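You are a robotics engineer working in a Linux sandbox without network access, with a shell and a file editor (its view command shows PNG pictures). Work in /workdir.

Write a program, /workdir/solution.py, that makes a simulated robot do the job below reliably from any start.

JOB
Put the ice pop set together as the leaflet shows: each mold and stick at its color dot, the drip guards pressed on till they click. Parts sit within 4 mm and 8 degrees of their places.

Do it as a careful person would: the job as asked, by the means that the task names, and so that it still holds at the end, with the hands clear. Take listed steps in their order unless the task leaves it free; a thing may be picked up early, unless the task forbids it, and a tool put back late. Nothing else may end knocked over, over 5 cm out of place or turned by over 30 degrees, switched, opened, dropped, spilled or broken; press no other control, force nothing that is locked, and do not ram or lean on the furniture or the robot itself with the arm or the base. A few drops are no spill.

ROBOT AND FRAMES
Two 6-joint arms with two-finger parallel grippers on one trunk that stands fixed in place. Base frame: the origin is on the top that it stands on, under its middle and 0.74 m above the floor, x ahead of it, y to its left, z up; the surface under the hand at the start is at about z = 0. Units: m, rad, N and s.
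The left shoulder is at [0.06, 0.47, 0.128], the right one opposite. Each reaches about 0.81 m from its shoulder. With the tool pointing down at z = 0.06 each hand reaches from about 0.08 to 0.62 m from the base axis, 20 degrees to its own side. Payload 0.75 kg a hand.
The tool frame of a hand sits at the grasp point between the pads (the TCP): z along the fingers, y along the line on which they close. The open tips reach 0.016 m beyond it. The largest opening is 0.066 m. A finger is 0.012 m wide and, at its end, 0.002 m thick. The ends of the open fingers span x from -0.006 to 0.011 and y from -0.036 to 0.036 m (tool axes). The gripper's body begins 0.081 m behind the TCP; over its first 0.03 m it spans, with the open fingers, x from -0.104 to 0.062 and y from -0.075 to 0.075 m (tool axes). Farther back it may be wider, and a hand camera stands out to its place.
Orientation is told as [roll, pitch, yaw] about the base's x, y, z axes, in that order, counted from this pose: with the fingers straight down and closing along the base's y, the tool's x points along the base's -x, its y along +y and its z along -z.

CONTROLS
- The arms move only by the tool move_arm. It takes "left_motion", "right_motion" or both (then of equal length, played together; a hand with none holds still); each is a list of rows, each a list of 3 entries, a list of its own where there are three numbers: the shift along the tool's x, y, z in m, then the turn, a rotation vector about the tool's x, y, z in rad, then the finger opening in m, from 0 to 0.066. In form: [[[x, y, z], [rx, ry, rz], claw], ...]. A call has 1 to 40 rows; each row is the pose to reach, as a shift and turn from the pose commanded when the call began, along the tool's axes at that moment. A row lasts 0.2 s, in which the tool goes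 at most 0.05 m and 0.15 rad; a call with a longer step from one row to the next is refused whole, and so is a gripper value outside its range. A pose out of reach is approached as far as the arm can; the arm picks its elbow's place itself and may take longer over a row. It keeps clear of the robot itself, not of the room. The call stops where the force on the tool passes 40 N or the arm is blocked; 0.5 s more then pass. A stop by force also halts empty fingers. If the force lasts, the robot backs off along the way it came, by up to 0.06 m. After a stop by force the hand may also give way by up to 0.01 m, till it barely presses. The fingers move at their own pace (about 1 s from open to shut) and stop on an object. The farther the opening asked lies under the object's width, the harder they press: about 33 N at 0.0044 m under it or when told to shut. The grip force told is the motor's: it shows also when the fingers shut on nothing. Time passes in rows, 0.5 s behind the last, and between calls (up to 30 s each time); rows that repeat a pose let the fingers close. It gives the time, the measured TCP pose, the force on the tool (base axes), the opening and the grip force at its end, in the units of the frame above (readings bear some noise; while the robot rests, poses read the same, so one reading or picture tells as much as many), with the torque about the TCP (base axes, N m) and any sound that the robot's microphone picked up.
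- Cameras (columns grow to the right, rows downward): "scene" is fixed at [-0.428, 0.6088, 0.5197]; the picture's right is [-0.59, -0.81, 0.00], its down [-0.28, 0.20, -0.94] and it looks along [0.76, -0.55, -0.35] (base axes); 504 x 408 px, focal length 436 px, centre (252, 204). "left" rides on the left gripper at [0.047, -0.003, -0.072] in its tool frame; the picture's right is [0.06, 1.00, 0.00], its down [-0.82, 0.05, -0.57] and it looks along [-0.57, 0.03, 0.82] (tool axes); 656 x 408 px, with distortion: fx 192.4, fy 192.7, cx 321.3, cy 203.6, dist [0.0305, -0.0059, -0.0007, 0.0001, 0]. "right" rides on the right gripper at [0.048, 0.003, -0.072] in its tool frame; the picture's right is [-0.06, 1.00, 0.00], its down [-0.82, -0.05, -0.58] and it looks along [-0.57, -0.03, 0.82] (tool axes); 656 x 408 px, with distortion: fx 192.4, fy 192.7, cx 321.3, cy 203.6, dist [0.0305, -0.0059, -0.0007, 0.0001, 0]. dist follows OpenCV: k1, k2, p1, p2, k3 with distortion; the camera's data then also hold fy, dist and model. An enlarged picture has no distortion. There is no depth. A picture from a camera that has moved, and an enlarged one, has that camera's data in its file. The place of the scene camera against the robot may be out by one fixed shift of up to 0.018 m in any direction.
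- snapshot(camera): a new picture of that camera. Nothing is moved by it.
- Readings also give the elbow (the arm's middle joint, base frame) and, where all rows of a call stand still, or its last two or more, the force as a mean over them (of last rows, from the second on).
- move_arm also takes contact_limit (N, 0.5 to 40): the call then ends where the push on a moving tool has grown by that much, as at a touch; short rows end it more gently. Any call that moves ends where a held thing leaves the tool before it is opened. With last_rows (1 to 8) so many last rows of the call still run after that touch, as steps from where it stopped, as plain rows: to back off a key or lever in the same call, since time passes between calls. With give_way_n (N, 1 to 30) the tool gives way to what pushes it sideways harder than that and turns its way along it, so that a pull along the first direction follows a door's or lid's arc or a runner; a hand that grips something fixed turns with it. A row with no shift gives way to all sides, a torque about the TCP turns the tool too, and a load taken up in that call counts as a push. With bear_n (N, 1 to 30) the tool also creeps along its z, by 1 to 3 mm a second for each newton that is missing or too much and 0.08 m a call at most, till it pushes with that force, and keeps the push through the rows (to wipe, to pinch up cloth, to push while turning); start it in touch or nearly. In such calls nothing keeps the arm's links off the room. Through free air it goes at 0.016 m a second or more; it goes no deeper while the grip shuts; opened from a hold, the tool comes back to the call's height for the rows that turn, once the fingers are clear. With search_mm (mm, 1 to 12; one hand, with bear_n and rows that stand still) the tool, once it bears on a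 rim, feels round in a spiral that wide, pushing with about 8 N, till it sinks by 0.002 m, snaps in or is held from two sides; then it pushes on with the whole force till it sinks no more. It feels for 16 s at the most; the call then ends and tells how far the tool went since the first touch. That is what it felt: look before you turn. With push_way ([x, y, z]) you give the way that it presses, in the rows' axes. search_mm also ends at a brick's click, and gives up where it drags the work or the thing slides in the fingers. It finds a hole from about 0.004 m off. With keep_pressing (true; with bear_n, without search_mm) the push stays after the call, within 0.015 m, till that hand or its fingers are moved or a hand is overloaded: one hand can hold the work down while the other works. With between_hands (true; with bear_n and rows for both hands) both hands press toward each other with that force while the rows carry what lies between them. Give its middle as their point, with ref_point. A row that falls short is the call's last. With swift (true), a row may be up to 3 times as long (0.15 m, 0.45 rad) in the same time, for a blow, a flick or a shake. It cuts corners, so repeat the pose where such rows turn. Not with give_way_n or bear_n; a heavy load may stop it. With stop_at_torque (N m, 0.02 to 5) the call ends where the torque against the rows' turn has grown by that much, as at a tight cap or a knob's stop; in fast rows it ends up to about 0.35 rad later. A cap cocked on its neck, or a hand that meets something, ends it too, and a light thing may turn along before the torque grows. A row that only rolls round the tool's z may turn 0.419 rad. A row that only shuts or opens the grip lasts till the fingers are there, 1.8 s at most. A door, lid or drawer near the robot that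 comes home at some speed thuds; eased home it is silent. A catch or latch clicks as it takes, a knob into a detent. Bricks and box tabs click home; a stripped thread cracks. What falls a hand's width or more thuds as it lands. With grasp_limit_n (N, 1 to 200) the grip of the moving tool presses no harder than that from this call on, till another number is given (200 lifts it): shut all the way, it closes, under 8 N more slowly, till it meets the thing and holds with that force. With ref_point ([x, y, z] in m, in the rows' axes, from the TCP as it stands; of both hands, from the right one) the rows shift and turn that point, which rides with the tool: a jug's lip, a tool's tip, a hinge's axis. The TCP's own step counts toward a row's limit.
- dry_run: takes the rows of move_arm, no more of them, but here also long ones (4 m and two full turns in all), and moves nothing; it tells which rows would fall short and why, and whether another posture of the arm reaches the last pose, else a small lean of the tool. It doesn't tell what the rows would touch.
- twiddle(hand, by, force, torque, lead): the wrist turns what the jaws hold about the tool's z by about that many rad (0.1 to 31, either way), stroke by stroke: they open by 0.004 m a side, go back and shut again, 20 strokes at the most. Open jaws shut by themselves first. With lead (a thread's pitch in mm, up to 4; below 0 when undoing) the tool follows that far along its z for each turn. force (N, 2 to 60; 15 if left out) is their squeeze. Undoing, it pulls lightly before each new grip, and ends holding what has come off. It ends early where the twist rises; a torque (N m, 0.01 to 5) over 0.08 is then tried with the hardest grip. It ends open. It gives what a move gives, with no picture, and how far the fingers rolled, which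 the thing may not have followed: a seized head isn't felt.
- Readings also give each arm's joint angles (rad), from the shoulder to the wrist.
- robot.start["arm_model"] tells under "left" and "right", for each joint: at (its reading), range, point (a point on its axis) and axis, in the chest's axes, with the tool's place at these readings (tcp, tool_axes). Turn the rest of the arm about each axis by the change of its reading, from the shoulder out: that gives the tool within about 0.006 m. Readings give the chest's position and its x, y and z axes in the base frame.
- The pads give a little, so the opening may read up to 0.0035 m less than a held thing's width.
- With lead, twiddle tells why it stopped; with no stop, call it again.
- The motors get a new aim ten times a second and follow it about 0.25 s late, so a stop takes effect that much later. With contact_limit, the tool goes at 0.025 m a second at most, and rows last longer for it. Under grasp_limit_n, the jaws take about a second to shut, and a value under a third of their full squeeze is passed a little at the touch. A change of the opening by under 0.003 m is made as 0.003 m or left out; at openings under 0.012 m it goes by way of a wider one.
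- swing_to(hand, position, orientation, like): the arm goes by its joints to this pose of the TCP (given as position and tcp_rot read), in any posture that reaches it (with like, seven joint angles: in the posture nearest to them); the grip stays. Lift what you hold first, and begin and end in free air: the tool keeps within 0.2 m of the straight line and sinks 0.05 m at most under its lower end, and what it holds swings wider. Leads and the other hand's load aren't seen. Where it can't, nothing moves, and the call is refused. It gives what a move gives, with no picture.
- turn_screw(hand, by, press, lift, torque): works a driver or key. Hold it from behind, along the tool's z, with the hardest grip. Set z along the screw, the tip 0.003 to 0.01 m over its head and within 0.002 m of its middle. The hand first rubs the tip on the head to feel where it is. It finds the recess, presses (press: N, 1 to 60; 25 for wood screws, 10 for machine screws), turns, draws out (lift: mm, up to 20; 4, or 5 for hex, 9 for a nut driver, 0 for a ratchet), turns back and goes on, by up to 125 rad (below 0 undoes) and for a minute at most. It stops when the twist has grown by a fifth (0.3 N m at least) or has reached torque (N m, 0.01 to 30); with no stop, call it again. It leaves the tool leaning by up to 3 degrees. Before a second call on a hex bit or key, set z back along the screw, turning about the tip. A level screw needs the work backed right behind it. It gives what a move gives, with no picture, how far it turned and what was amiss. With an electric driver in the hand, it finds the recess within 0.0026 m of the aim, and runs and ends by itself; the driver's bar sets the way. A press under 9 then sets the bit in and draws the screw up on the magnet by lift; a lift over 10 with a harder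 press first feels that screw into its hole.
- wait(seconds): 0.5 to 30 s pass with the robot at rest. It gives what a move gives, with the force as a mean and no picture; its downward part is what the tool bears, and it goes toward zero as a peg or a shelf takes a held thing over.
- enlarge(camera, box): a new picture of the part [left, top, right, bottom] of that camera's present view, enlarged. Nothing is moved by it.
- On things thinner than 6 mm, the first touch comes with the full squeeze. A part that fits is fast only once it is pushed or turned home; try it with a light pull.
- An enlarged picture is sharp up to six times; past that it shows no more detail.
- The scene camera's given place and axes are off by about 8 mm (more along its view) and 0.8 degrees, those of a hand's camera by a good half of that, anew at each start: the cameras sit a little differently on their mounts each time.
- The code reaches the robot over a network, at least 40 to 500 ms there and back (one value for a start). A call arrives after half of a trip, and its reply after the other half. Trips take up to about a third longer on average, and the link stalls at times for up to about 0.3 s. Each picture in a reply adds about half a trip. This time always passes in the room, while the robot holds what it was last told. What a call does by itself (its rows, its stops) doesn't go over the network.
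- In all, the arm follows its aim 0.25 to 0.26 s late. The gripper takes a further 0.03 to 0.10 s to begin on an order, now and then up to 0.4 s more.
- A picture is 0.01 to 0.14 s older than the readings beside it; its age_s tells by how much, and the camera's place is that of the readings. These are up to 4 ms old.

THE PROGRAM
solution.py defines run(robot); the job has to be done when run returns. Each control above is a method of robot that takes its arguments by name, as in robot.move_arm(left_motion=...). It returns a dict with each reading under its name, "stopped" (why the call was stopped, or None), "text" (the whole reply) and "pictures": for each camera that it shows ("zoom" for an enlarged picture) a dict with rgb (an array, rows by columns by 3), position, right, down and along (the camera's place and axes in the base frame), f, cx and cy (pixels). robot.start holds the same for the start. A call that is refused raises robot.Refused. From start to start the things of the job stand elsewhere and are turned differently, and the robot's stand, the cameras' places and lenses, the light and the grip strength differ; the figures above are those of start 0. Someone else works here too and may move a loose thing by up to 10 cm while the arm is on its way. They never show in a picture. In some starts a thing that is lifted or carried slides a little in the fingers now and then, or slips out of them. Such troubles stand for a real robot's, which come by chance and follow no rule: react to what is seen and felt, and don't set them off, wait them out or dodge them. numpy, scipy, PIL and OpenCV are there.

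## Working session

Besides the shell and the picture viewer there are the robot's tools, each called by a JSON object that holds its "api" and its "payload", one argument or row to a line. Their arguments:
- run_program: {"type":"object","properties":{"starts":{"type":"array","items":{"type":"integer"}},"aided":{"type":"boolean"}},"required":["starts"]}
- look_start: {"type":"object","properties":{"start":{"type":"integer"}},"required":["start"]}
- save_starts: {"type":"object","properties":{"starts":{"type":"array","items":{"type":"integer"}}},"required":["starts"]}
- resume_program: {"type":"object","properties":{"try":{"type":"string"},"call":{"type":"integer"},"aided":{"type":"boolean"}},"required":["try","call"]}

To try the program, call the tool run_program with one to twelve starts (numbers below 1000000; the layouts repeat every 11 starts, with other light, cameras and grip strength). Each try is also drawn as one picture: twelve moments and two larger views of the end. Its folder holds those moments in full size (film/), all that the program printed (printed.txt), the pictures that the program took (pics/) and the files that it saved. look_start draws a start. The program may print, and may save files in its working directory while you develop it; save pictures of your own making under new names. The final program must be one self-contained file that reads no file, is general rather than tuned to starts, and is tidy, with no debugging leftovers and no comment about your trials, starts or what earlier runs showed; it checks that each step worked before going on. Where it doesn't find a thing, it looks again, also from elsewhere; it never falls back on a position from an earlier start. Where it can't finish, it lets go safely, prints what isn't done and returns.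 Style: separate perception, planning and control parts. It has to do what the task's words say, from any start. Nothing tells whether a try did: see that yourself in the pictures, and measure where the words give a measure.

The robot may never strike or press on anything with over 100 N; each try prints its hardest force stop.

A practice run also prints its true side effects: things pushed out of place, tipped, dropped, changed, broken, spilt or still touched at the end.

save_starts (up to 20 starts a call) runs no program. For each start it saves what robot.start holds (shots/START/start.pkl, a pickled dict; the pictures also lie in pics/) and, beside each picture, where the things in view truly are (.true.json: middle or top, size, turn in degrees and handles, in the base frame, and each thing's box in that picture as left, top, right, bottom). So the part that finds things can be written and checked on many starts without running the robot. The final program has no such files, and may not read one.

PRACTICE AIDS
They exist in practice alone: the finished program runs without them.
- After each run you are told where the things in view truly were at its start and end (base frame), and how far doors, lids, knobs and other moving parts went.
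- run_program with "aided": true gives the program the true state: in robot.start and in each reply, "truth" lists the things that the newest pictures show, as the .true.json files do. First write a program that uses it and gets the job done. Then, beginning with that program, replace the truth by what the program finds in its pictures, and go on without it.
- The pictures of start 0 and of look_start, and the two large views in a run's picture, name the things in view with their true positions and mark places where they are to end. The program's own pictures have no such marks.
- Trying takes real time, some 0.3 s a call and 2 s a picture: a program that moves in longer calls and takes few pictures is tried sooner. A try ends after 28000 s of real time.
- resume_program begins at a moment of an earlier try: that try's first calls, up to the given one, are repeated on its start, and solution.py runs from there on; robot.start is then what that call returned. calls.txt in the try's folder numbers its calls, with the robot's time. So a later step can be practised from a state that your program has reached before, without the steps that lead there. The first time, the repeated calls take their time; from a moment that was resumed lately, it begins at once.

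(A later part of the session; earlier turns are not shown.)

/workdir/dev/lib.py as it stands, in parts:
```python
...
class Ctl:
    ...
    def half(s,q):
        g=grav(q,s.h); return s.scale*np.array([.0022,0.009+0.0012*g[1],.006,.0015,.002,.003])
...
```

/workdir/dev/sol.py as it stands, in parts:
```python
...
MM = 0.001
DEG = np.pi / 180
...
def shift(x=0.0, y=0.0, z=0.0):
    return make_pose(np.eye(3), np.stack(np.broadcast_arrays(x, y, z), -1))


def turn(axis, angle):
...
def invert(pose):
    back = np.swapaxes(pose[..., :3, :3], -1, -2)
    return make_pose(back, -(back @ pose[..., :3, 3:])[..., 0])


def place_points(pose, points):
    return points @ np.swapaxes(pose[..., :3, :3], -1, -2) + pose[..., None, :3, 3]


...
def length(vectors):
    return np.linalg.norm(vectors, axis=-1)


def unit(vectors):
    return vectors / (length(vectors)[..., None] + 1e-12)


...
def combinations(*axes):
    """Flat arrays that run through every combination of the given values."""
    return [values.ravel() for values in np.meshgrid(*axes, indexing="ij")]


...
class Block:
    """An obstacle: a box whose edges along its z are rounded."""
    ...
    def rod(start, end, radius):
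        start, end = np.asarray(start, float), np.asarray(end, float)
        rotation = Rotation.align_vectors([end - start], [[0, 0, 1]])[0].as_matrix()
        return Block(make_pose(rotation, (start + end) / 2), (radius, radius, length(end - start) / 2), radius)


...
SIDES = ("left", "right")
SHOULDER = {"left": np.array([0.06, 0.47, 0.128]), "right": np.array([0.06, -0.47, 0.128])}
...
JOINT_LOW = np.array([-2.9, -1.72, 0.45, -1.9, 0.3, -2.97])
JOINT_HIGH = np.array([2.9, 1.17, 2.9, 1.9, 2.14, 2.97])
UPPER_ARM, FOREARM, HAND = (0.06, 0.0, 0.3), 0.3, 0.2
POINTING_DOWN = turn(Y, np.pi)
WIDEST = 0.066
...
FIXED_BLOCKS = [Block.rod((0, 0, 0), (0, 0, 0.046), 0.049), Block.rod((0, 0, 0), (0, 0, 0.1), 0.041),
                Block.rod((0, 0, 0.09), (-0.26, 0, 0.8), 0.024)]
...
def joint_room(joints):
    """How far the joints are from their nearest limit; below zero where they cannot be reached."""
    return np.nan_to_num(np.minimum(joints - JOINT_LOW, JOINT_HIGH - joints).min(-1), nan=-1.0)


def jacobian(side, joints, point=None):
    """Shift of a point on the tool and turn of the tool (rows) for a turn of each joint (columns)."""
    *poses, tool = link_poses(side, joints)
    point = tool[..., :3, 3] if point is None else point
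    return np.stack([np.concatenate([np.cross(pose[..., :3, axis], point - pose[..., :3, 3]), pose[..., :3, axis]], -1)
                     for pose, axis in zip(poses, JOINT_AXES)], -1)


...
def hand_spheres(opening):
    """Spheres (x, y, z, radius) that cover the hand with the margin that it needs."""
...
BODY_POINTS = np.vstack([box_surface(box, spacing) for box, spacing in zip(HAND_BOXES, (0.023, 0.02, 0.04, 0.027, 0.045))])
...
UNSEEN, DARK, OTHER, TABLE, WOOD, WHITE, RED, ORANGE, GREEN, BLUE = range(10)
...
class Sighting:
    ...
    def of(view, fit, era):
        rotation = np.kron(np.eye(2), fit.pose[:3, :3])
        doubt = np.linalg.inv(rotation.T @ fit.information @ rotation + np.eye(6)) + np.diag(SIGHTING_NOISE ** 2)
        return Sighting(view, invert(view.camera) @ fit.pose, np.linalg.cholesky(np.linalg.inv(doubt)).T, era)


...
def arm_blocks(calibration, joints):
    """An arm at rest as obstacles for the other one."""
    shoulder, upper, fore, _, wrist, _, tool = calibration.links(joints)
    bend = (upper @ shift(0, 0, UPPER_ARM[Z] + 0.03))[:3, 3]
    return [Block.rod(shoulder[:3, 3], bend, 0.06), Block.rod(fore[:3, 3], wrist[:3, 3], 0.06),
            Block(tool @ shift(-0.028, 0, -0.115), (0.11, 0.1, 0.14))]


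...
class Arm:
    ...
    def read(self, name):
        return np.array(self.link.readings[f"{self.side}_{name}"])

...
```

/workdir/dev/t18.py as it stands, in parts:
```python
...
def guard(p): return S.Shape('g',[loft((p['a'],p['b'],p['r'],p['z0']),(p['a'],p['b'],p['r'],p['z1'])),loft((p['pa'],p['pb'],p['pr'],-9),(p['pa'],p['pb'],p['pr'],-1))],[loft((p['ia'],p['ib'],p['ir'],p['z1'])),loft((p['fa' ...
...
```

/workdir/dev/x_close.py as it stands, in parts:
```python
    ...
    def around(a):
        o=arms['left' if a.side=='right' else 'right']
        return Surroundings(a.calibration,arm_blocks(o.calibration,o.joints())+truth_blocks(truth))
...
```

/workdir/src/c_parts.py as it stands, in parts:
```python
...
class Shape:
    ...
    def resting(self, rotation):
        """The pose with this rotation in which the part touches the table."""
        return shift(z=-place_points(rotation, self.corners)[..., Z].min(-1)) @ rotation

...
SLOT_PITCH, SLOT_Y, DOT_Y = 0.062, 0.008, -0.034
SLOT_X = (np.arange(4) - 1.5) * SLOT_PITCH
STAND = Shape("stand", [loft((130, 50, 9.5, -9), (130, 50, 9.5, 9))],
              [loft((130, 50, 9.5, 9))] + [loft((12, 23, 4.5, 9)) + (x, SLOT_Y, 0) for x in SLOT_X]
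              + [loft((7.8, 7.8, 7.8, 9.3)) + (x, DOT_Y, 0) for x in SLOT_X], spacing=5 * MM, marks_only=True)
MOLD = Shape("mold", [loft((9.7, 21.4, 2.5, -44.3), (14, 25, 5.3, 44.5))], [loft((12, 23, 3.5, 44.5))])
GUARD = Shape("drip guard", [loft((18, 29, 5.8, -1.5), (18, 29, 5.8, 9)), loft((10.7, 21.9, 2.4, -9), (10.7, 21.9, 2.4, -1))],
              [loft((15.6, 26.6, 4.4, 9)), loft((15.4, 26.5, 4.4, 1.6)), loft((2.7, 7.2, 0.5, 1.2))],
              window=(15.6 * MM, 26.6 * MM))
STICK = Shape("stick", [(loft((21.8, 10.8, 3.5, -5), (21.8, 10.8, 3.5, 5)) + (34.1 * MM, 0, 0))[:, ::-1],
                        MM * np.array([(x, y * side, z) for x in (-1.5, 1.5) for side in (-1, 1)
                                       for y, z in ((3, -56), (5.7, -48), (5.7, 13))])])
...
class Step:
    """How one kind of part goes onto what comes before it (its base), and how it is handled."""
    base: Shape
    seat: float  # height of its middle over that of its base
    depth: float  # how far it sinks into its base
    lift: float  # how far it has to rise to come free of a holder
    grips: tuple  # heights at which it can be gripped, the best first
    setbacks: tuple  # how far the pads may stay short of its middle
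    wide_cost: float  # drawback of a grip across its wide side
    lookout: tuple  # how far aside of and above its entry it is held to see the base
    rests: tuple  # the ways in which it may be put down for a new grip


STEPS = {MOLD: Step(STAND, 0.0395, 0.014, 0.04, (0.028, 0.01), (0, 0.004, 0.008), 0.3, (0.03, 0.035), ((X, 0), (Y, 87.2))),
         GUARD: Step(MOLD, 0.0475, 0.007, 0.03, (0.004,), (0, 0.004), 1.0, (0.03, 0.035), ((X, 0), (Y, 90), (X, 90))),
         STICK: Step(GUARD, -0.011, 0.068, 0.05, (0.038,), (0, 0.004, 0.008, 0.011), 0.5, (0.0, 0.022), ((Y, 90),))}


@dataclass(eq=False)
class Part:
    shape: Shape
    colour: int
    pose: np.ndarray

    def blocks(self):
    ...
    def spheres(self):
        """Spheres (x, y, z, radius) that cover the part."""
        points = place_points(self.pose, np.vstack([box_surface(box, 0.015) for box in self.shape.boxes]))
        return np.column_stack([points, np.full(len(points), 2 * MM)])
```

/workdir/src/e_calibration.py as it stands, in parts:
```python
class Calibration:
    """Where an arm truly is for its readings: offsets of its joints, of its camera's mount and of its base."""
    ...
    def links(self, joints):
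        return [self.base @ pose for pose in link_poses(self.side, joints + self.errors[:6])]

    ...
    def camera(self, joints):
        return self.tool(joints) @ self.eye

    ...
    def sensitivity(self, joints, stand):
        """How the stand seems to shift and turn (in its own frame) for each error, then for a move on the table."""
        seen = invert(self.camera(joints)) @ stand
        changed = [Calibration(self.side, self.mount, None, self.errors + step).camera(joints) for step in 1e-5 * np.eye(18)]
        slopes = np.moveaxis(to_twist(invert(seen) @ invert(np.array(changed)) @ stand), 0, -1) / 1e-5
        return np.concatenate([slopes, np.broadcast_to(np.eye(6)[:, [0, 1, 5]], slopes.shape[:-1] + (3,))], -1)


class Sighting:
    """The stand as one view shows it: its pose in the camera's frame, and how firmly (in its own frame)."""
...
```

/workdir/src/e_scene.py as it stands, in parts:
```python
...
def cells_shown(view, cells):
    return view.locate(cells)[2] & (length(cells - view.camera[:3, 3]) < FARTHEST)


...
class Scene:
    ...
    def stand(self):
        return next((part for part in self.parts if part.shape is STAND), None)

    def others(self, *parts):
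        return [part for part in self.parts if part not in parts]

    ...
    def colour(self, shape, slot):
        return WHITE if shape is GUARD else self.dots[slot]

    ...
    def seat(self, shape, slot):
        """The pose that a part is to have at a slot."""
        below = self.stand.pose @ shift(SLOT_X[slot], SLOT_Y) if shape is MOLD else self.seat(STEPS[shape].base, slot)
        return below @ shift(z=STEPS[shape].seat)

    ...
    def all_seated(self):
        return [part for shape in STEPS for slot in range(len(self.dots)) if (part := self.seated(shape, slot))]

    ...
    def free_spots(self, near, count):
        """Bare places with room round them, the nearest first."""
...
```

```bash
cd /workdir; python - <<'EOF'
p='/workdir/src/c_parts.py'; s=open(p).read()
a=s.index('    lookout: tuple'); b=s.index('@dataclass(eq=False)')
s=s[:a]+'''    lookout: tuple  # how far aside of and above its entry it is held to see the base
    drops: tuple  # how far over its seat it may be let go
    rests: tuple  # the ways in which it may be put down for a new grip


STEPS = {MOLD: Step(STAND, seat=0.0395, depth=0.014, lift=0.04, grips=(0.028, 0.01), setbacks=(0, 0.004, 0.008),
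                    wide_cost=0.3, lookout=(0.02, 0.035), drops=(0,), rests=((X, 0), (Y, 92.8), (X, 92.3))),
         GUARD: Step(MOLD, seat=0.0475, depth=0.007, lift=0.03, grips=(0.004,), setbacks=(0, 0.004),
                     wide_cost=1.0, lookout=(0.03, 0.035), drops=(0,), rests=((X, 0), (Y, 90), (X, 90))),
         STICK: Step(GUARD, seat=-0.011, depth=0.068, lift=0.05, grips=(0.038,), setbacks=(0, 0.004, 0.008, 0.011),
                     wide_cost=0.5, lookout=(0.0, 0.022), drops=(0, 0.02, 0.035), rests=((Y, 90),))}
TRAY_FLOOR = 1.4 * MM


'''+s[b:]
open(p,'w').write(s)
EOF
cat > src/f_planning.py <<'EOF'
# ---------------------------------------------------------------------------------------------------------------------
# Planning
# ---------------------------------------------------------------------------------------------------------------------

AMPLE = 0.03  # a gap that counts as plenty
OVER_PARTS = 0.135  # a height that clears whatever part stands on the table
APPROACH = 0.045  # the straight stretch before a grip and after a release
HOVER = 0.014  # the height over its entry from which a part goes straight down
PAD = shift(0.003, 0, 0.008)  # the middle of the pads in the tool's frame
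TIPS = shift(0.0035, 0, 0.016)
PRESS_OPENING = 0.01
OPEN_HAND = hand_spheres(WIDEST)


def lowest_point(tools, spheres):
    return (tools[..., Z, :3] @ spheres[:, :3].T - spheres[:, 3]).min(-1) + tools[..., Z, 3]


class Surroundings:
    """What one arm has to keep clear of. Its hand, with what that holds, is given as spheres in the tool's frame."""

    def __init__(self, calibration, blocks, ground):
        self.calibration, self.ground = calibration, ground
        self.blocks = FIXED_BLOCKS + list(blocks)

    def block_gaps(self, points, radii):
        """For each row of spheres the least gap to the table or a block, up to what counts as ample."""
        radii = np.broadcast_to(radii, points.shape[:-1]).ravel()
        flat = points.reshape(-1, 3)
        gaps = np.minimum(flat[:, Z] - radii, AMPLE)
        lowest = np.argsort(flat[:, Z])
        x, y, z = flat[lowest].T.copy()
        for block in self.blocks:
            centre, extent = block.pose[:3, 3], np.abs(block.pose[:3, :3]) @ block.half + radii.max(initial=0) + AMPLE
            below = slice(np.searchsorted(z, centre[Z] + extent[Z]))
            near = lowest[below][(np.abs(x[below] - centre[X]) < extent[X]) & (np.abs(y[below] - centre[Y]) < extent[Y])]
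            gaps[near] = np.minimum(gaps[near], block.distance(flat[near]) - radii[near])
        return gaps.reshape(points.shape[:-1]).min(-1)

    def clearance(self, joints, spheres):
        """The least gap of arm and hand in each of these postures."""
        gaps = [np.zeros(0)]
        for first in range(0, joints.size // 6, 500):
            _, upper, fore, _, _, _, tool = self.calibration.links(joints.reshape(-1, 6)[first:first + 500])
            arm = np.concatenate([place_points(upper, np.linspace((0, 0, 0.2), (0, 0, 0.3), 3)),
                                  place_points(fore, np.linspace((0, 0, 0), (FOREARM, 0, 0), 8))], 1)
            hand = place_points(tool, spheres[:, :3])
            body = place_points(invert(fore) @ tool, BODY_POINTS[BODY_POINTS[:, Z] > -0.14])
            body[..., X] -= np.clip(body[..., X], 0, FOREARM)
            gaps.append(np.min([self.block_gaps(hand, spheres[:, 3]), self.block_gaps(arm, 0.045),
                                (self.ground.gaps(hand) - spheres[:, 3]).min(-1), 2 * (length(body).min(-1) - 0.035)], 0))
        return np.concatenate(gaps).reshape(joints.shape[:-1])

    def postures(self, tools, gap):
        """The joint angles for those of the tool poses that the open hand can take, high over the parts."""
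        joints = self.calibration.joints(tools[lowest_point(tools, OPEN_HAND) > OVER_PARTS])
        joints = joints[joint_room(joints) > 0.1]
        return joints[self.clearance(joints, OPEN_HAND) > gap]

    def drawbacks(self, way, spheres, costs):
        """Adds to the costs how awkward it is to visit these tool poses in turn; infinite where it cannot be done."""
        tools = np.stack(np.broadcast_arrays(*way), -3)
        lean = np.arccos(np.clip(-tools[..., 0, Z, Z], -1, 1))
        costs = np.where(lean < 70 * DEG, costs + 0.6 * lean, np.inf)
        able = np.isfinite(costs)
        joints = self.calibration.joints(tools[able])
        room = joint_room(joints).min(-1)
        fine = (room > 0.05) & (np.ptp(joints, axis=1).max(-1) < 1.2) & (lowest_point(tools[able][:, 0], spheres) > 0)
        gaps = np.zeros(len(joints))
        gaps[fine] = self.clearance(joints[fine], spheres).min(-1)
        costs[able] += np.where(gaps > 0.3 * MM, 200 * np.maximum(0.005 - gaps, 0) + 20 * np.maximum(0.015 - gaps, 0)
                                + 3 * np.maximum(0.3 - room, 0), np.inf)
        return costs

    def route(self, start, goal, spheres):
        """An arch of joint angles between two postures that keeps clear, and over the parts if it can; else None."""
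        ends = np.array([start, goal])
        tools = self.calibration.tool(ends)
        motion = jacobian(self.calibration.side, ends) * np.array([1, 1, 1, 0.15, 0.15, 0.15])[:, None]
        spread = np.swapaxes(motion, 1, 2) @ np.linalg.inv(motion @ np.swapaxes(motion, 1, 2) + 0.002 * np.eye(6))
        share = np.linspace(0, 1, 14 + int(np.abs(goal - start).max() / 0.06))[:, None]
        end_gaps, end_heights = self.clearance(ends, spheres) - 2 * MM, lowest_point(tools, spheres) - 0.01
        wanted = np.minimum((end_gaps + 0.05 * np.hstack([share, 1 - share])).min(1), 0.02)
        random, options = np.random.default_rng(0), []
        for attempt in range(150):
            rise = np.zeros((2, 6))
            rise[:, Z] = 0.04 * attempt if attempt < 8 else random.uniform(0, 0.35, 2)
            if attempt >= 8:
                rise[:, :2] = random.normal(0, 0.0008 * attempt, (2, 2))
            inner = np.clip(ends + (spread @ rise[..., None])[..., 0], JOINT_LOW + 0.03, JOINT_HIGH - 0.03)
            path = ((1 - share) ** 3 * start + 3 * share * (1 - share) ** 2 * inner[0]
                    + 3 * share ** 2 * (1 - share) * inner[1] + share ** 3 * goal)
            along, gaps = self.calibration.tool(path), self.clearance(path, spheres)
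            heights = np.minimum((end_heights + 0.7 * length(along[:, None, :2, 3] - tools[:, :2, 3])).min(1), OVER_PARTS)
            if gaps.min() > min(0, *end_gaps):
                options.append((max(0, *wanted - gaps) + 0.2 * max(0, *heights - lowest_point(along, spheres)), path))
            if options and min(flaw for flaw, _ in options) <= 1e-4 * max(attempt - 7, 0):
                break
        return min(options, key=lambda option: option[0])[1] if options else None


def arm_blocks(calibration, joints):
    """An arm at rest as obstacles for the other one."""
    shoulder, upper, fore, _, wrist, _, tool = calibration.links(joints)
    bend = (upper @ shift(0, 0, UPPER_ARM[Z] + 0.03))[:3, 3]
    return [Block.rod(shoulder[:3, 3], bend, 0.06), Block.rod(fore[:3, 3], wrist[:3, 3], 0.06),
            Block(tool @ shift(-0.028, 0, -0.115), (0.11, 0.1, 0.14))]


def high_postures(around):
    """Postures with the hand pointing down from over everything, spread over the arm's half of the table."""
    outward = np.sign(SHOULDER[around.calibration.side][Y])
    x, y, roll = combinations(np.arange(-0.2, 0.55, 0.075), outward * np.arange(0, 0.7, 0.075), np.arange(8) * 45 * DEG)
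    return around.postures(shift(x, y, TALLEST + 0.045) @ turn(Z, roll) @ POINTING_DOWN, 0.02)


def home_posture(around):
    """Where an arm waits out of the way of the other."""
    postures = high_postures(around)
    aside = length(around.calibration.tool(postures)[:, :2, 3] - SHOULDER[around.calibration.side][:2] - (0.2, 0))
    return postures[np.argmin(aside + 0.02 * np.abs(postures[:, 5]))]


def survey_posture(around, present, sample, views, focus):
    """The posture whose view adds the most to the views so far, and how much (square metres), by a sample view."""
    cells = CELLS[::5, ::5][around.ground.inward[::5, ::5] > -0.08]
    reaches = {side: length(cells[:, :2] - SHOULDER[side][:2]) for side in SIDES}
    reach = reaches[around.calibration.side]
    cells = cells[(reach > 0.11) & (reach < 0.65) & (reach <= np.min(list(reaches.values()), 0))]
    times = sum((cells_shown(view, cells) for view in views), np.zeros(len(cells)))
    worth = np.maximum(1 - 0.65 * times, 0) * (5 * CELL) ** 2
    if focus is not None:
        worth *= 1 + 10 * np.exp(-(length(cells[:, :2] - focus[:2]) / 0.15) ** 2)
    postures = high_postures(around)
    gains = cells_shown(sample, place_points(sample.camera @ invert(around.calibration.camera(postures)), cells)) @ worth
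    best = np.argmax(gains / (3 + np.abs(postures - present).max(1)))
    return postures[best], gains[best]


def viewing_postures(around, target, distances):
    """Postures all round that have a point in that part of the hand camera's picture which the fingers leave free."""
    distance, lean, heading, roll = combinations(distances, np.array([0, 20, 38]) * DEG, np.arange(8) * 45 * DEG,
                                                 np.arange(12) * 30 * DEG)
    tools = (shift(*target) @ turn(Z, heading) @ turn(Y, lean) @ turn(Z, roll - heading) @ POINTING_DOWN
             @ shift(-0.03, 0, -distance))
    return around.postures(tools[(lean > 0) | (heading == 0)], 0.02)


def calibration_postures(around, stand, count):
    """The postures whose views of the stand together tell the most about the arm's errors."""
    postures = viewing_postures(around, stand[:3, 3], (0.17, 0.23))
    slopes = around.calibration.sensitivity(postures, stand) / Sighting.NOISE[:, None]
    gains, chosen = np.swapaxes(slopes, 1, 2) @ slopes, []
    information = np.diag(np.r_[Calibration.SPREAD, 0.01, 0.01, 0.05] ** -2.0)
    for _ in range(min(count, len(postures))):
        best = np.argmax(np.linalg.slogdet(information + gains)[1])
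        information, gains[best] = information + gains[best], 0
        chosen.append(postures[best])
    return chosen


def inspection_posture(around, present, spot, views):
    """A posture with a close and free view of a spot from another side than these views, or None."""
    postures = viewing_postures(around, spot, max(OVER_PARTS + 0.02 - spot[Z], 0.1) + np.array([0, 0.035, 0.07]))
    if not len(postures):
        return None
    rays = around.calibration.camera(postures)[:, :3, 3] - spot
    blocked = around.block_gaps(spot + rays[:, None] * np.linspace(0.2, 1, 12)[:, None], 0.0) < 0.01
    alike = sum(unit(rays) @ unit(view.camera[:3, 3] - spot) > np.cos(30 * DEG) for view in views)
    return postures[np.argmin(0.3 * np.abs(postures - present).max(1) + 6 * length(rays) + 2 * blocked + 3 * alike)]


def grasps_of(shape):
    """For each of the two ways across a part: its width, tool poses in its frame, and their costs."""
    step, sets = STEPS[shape], []
    leans = np.array([0, 180] + [sign * lean for lean in (15, 30, 42, 52, 65, 90, 135) for sign in (-1, 1)]) * DEG
    height, setback, lean, flip = combinations(step.grips, step.setbacks, leans, (0, np.pi))
    blocks = Part(shape, WHITE, np.eye(4)).blocks()
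    for across, heading, cost in ((X, np.pi / 2, 0.0), (Y, 0.0, step.wide_cost)):
        poses = shift(z=height) @ turn(Z, heading + flip) @ turn(Y, lean) @ POINTING_DOWN @ invert(PAD) @ shift(z=-setback)
        body = place_points(poses, BODY_POINTS).reshape(-1, 3)
        free = np.min([block.distance(body) for block in blocks], 0).reshape(len(poses), -1).min(1) > 0.012
        sets.append((2 * shape.half[across], poses[free], (cost + 50 * setback + 20 * (step.grips[0] - height))[free]))
    return sets


GRASPS = {shape: grasps_of(shape) for shape in STEPS}


def opening_to_grip(width):
    return min(width + 0.016, WIDEST)


def opening_to_release(width):
    return min(width + 0.012, WIDEST)


def lookout(shape, depth, tool):
    """The tool's pose from which the camera shows both the held part and where it is to go."""
    aside, above = STEPS[shape].lookout
    return shift(z=depth + above) @ tool @ shift(-aside)


@dataclass
class Place:
    """Where a part can be let go: on a base at a slot or, without a base, on the table."""
    offset: np.ndarray
    base: Part = None
    depth: float = 0.0
    drop: float = 0.0

    @property
    def pose(self):
        return self.offset if self.base is None else self.base.pose @ self.offset


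@dataclass
class Transfer:
    """A part's way toward a slot in one hand: straight there, or to a rest on the table."""
    part: Part
    slot: int
    side: str
    width: float
    grasp: np.ndarray
    rest: Place
    cost: float


class Planner:
    """Chooses arms, grips and places."""
    EASY = 3.0  # a cost up to which no other way is sought
    DETOUR = 1.0
    DEAD_END = 12.0  # the cost of a rest from which no single transfer leads on

    def __init__(self, scene, calibrations):
        self.scene, self.calibrations, self.homes = scene, calibrations, {}
        self.random, self.setbacks = np.random.default_rng(0), 0

    def surroundings(self, side, *without, other_joints=None):
        other = SIDES[1 - SIDES.index(side)]
        other_arm = arm_blocks(self.calibrations[other], self.homes[other] if other_joints is None else other_joints)
        return Surroundings(self.calibrations[side], self.scene.blocks(*without) + other_arm, self.scene.ground)

    def whim(self, costs):
        """Varies the costs after setbacks, so that the same thing is not tried over and over."""
        return costs + self.random.uniform(0, 0.3 * min(self.setbacks, 4), np.shape(costs))

    def seats(self, shape, slot):
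        step = STEPS[shape]
        on_base = shift(SLOT_X[slot], SLOT_Y) if shape is MOLD else np.eye(4)
        return [Place(on_base @ shift(z=step.seat + drop) @ turn(Z, flip), self.scene.seated(step.base, slot),
                      step.depth - drop, drop) for drop in step.drops for flip in (0, np.pi)]

    def rests(self, shape, near, way):
        axis, angle = way
        return [Place(shift(*spot) @ turn(Z, heading * DEG) @ shape.resting(turn(axis, angle * DEG)))
                for spot in self.scene.free_spots(near, 8) for heading in range(0, 360, 30)]

    def pick_costs(self, side, part, poses, width, grasps, costs):
        """The costs of gripping a part in each of the poses (rows) with each of the grasps (columns)."""
        tools = poses[:, None] @ grasps
        way = [tools, tools @ shift(z=-APPROACH), shift(z=STEPS[part.shape].lift) @ tools]
        return self.surroundings(side, part).drawbacks(way, hand_spheres(opening_to_grip(width)), costs)

    def put_costs(self, side, part, places, width, grasps, costs):
        """The costs of setting a part down in each of the places (rows) with each of the grasps (columns)."""
        tools = np.array([place.pose for place in places])[:, None] @ grasps
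        depths, drops = np.array([[(place.depth, place.drop)] for place in places]).transpose(2, 0, 1)
        way = [tools, tools @ shift(z=-APPROACH), shift(z=depths + HOVER) @ tools, lookout(part.shape, depths, tools)]
        return self.surroundings(side, part).drawbacks(way, hand_spheres(opening_to_release(width)), costs + 40 * drops)

    def legs(self, part, slot):
        """For each arm and way across the part: the grasps with their costs where it lies and at its seat."""
        for side, (width, grasps, costs) in itertools.product(SIDES, GRASPS[part.shape]):
            yield (side, width, grasps, self.pick_costs(side, part, part.pose[None], width, grasps, self.whim(costs))[0],
                   self.put_costs(side, part, self.seats(part.shape, slot), width, grasps, costs).min(0))

    def direct(self, part, slot):
        options = []
        for side, width, grasps, pick, put in self.legs(part, slot):
            best = np.argmin(pick + put)
            options.append(Transfer(part, slot, side, width, grasps[best], None, pick[best] + put[best]))
        return min(options, key=lambda option: option.cost)

    def detour(self, part, slot):
        """The first half of the best way by a rest on the table."""
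        legs, options = list(self.legs(part, slot)), []
        for way in STEPS[part.shape].rests:
            rests = self.rests(part.shape, (part.pose[:3, 3] + self.scene.seat(part.shape, slot)[:3, 3]) / 2, way)
            if not rests or any(option.cost < self.DEAD_END / 2 for option in options):
                break
            poses = np.array([rest.pose for rest in rests])
            onward = self.DEAD_END - 2 * poses[:, Z, Z]
            for side, width, grasps, _, put in legs:
                best = np.argsort(put)[:16]
                onward = np.minimum(onward, self.pick_costs(side, part, poses, width, grasps[best], put[best]).min(1))
            for side, width, grasps, pick, _ in legs:
                costs = self.put_costs(side, part, rests, width, grasps, pick + self.DETOUR + onward[:, None] / 2)
                row, column = np.unravel_index(np.argmin(costs), costs.shape)
                options.append(Transfer(part, slot, side, width, grasps[column], rests[row], costs[row, column]))
        return options

    def next_transfer(self, shape):
        """The most awkward of the easy transfers, as it would only get harder; failing that the best of all, or None."""
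        seated = self.scene.all_seated()
        tasks = [[(part, slot) for part in self.scene.others(*seated)
                  if part.shape is shape and part.colour == self.scene.colour(shape, slot)]
                 for slot in range(4) if not self.scene.seated(shape, slot)]
        options = [min((self.direct(*task) for task in choices), key=lambda option: option.cost)
                   for choices in tasks if choices]
        if any(option.cost < self.EASY for option in options):
            return max((option for option in options if option.cost < self.EASY), key=lambda option: option.cost)
        for task in itertools.chain(*tasks):
            options += self.detour(*task)
            if min(option.cost for option in options) < self.DEAD_END / 2:
                break
        return min((option for option in options if np.isfinite(option.cost)), key=lambda option: option.cost, default=None)

    def place_for(self, transfer, seat_allowed):
        """The best place for a held part, as it sits in the hand: its seat, the planned rest or any other; or None."""
        part = transfer.part
        choices = [self.seats(part.shape, transfer.slot)] if seat_allowed and transfer.rest is None else []
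        choices += [[transfer.rest]] if transfer.rest else []
        choices = itertools.chain(choices, (self.rests(part.shape, self.scene.stand.pose[:3, 3], way)
                                            for way in STEPS[part.shape].rests))
        for places in filter(None, choices):
            costs = self.put_costs(transfer.side, part, places, transfer.width, transfer.grasp[None], 0.0)[:, 0]
            if np.isfinite(costs.min()):
                return places[np.argmin(costs)]
        return None

    def press(self, guard, handy):
        """An arm and a pose of its tool in the guard's frame with the fingertips on the guard's floor, or None."""
        heading, lean = combinations(np.arange(4) * np.pi / 2, np.array([0, -12, 12, -24, 24]) * DEG)
        poses = (shift(z=TRAY_FLOOR + 0.0065 * np.abs(np.sin(lean))) @ turn(Z, heading) @ turn(Y, lean)
                 @ POINTING_DOWN @ invert(TIPS))
        way = [guard.pose @ poses, shift(z=APPROACH) @ guard.pose @ poses]
        costs = np.array([self.surroundings(side, guard).drawbacks(way, hand_spheres(PRESS_OPENING),
                                                                   self.whim(np.abs(lean) + 0.4 * (side != handy)))
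                          for side in SIDES])
        side, best = np.unravel_index(np.argmin(costs), costs.shape)
        return (SIDES[side], poses[best]) if np.isfinite(costs.min()) else None
EOF
```

```text
(no output)
```

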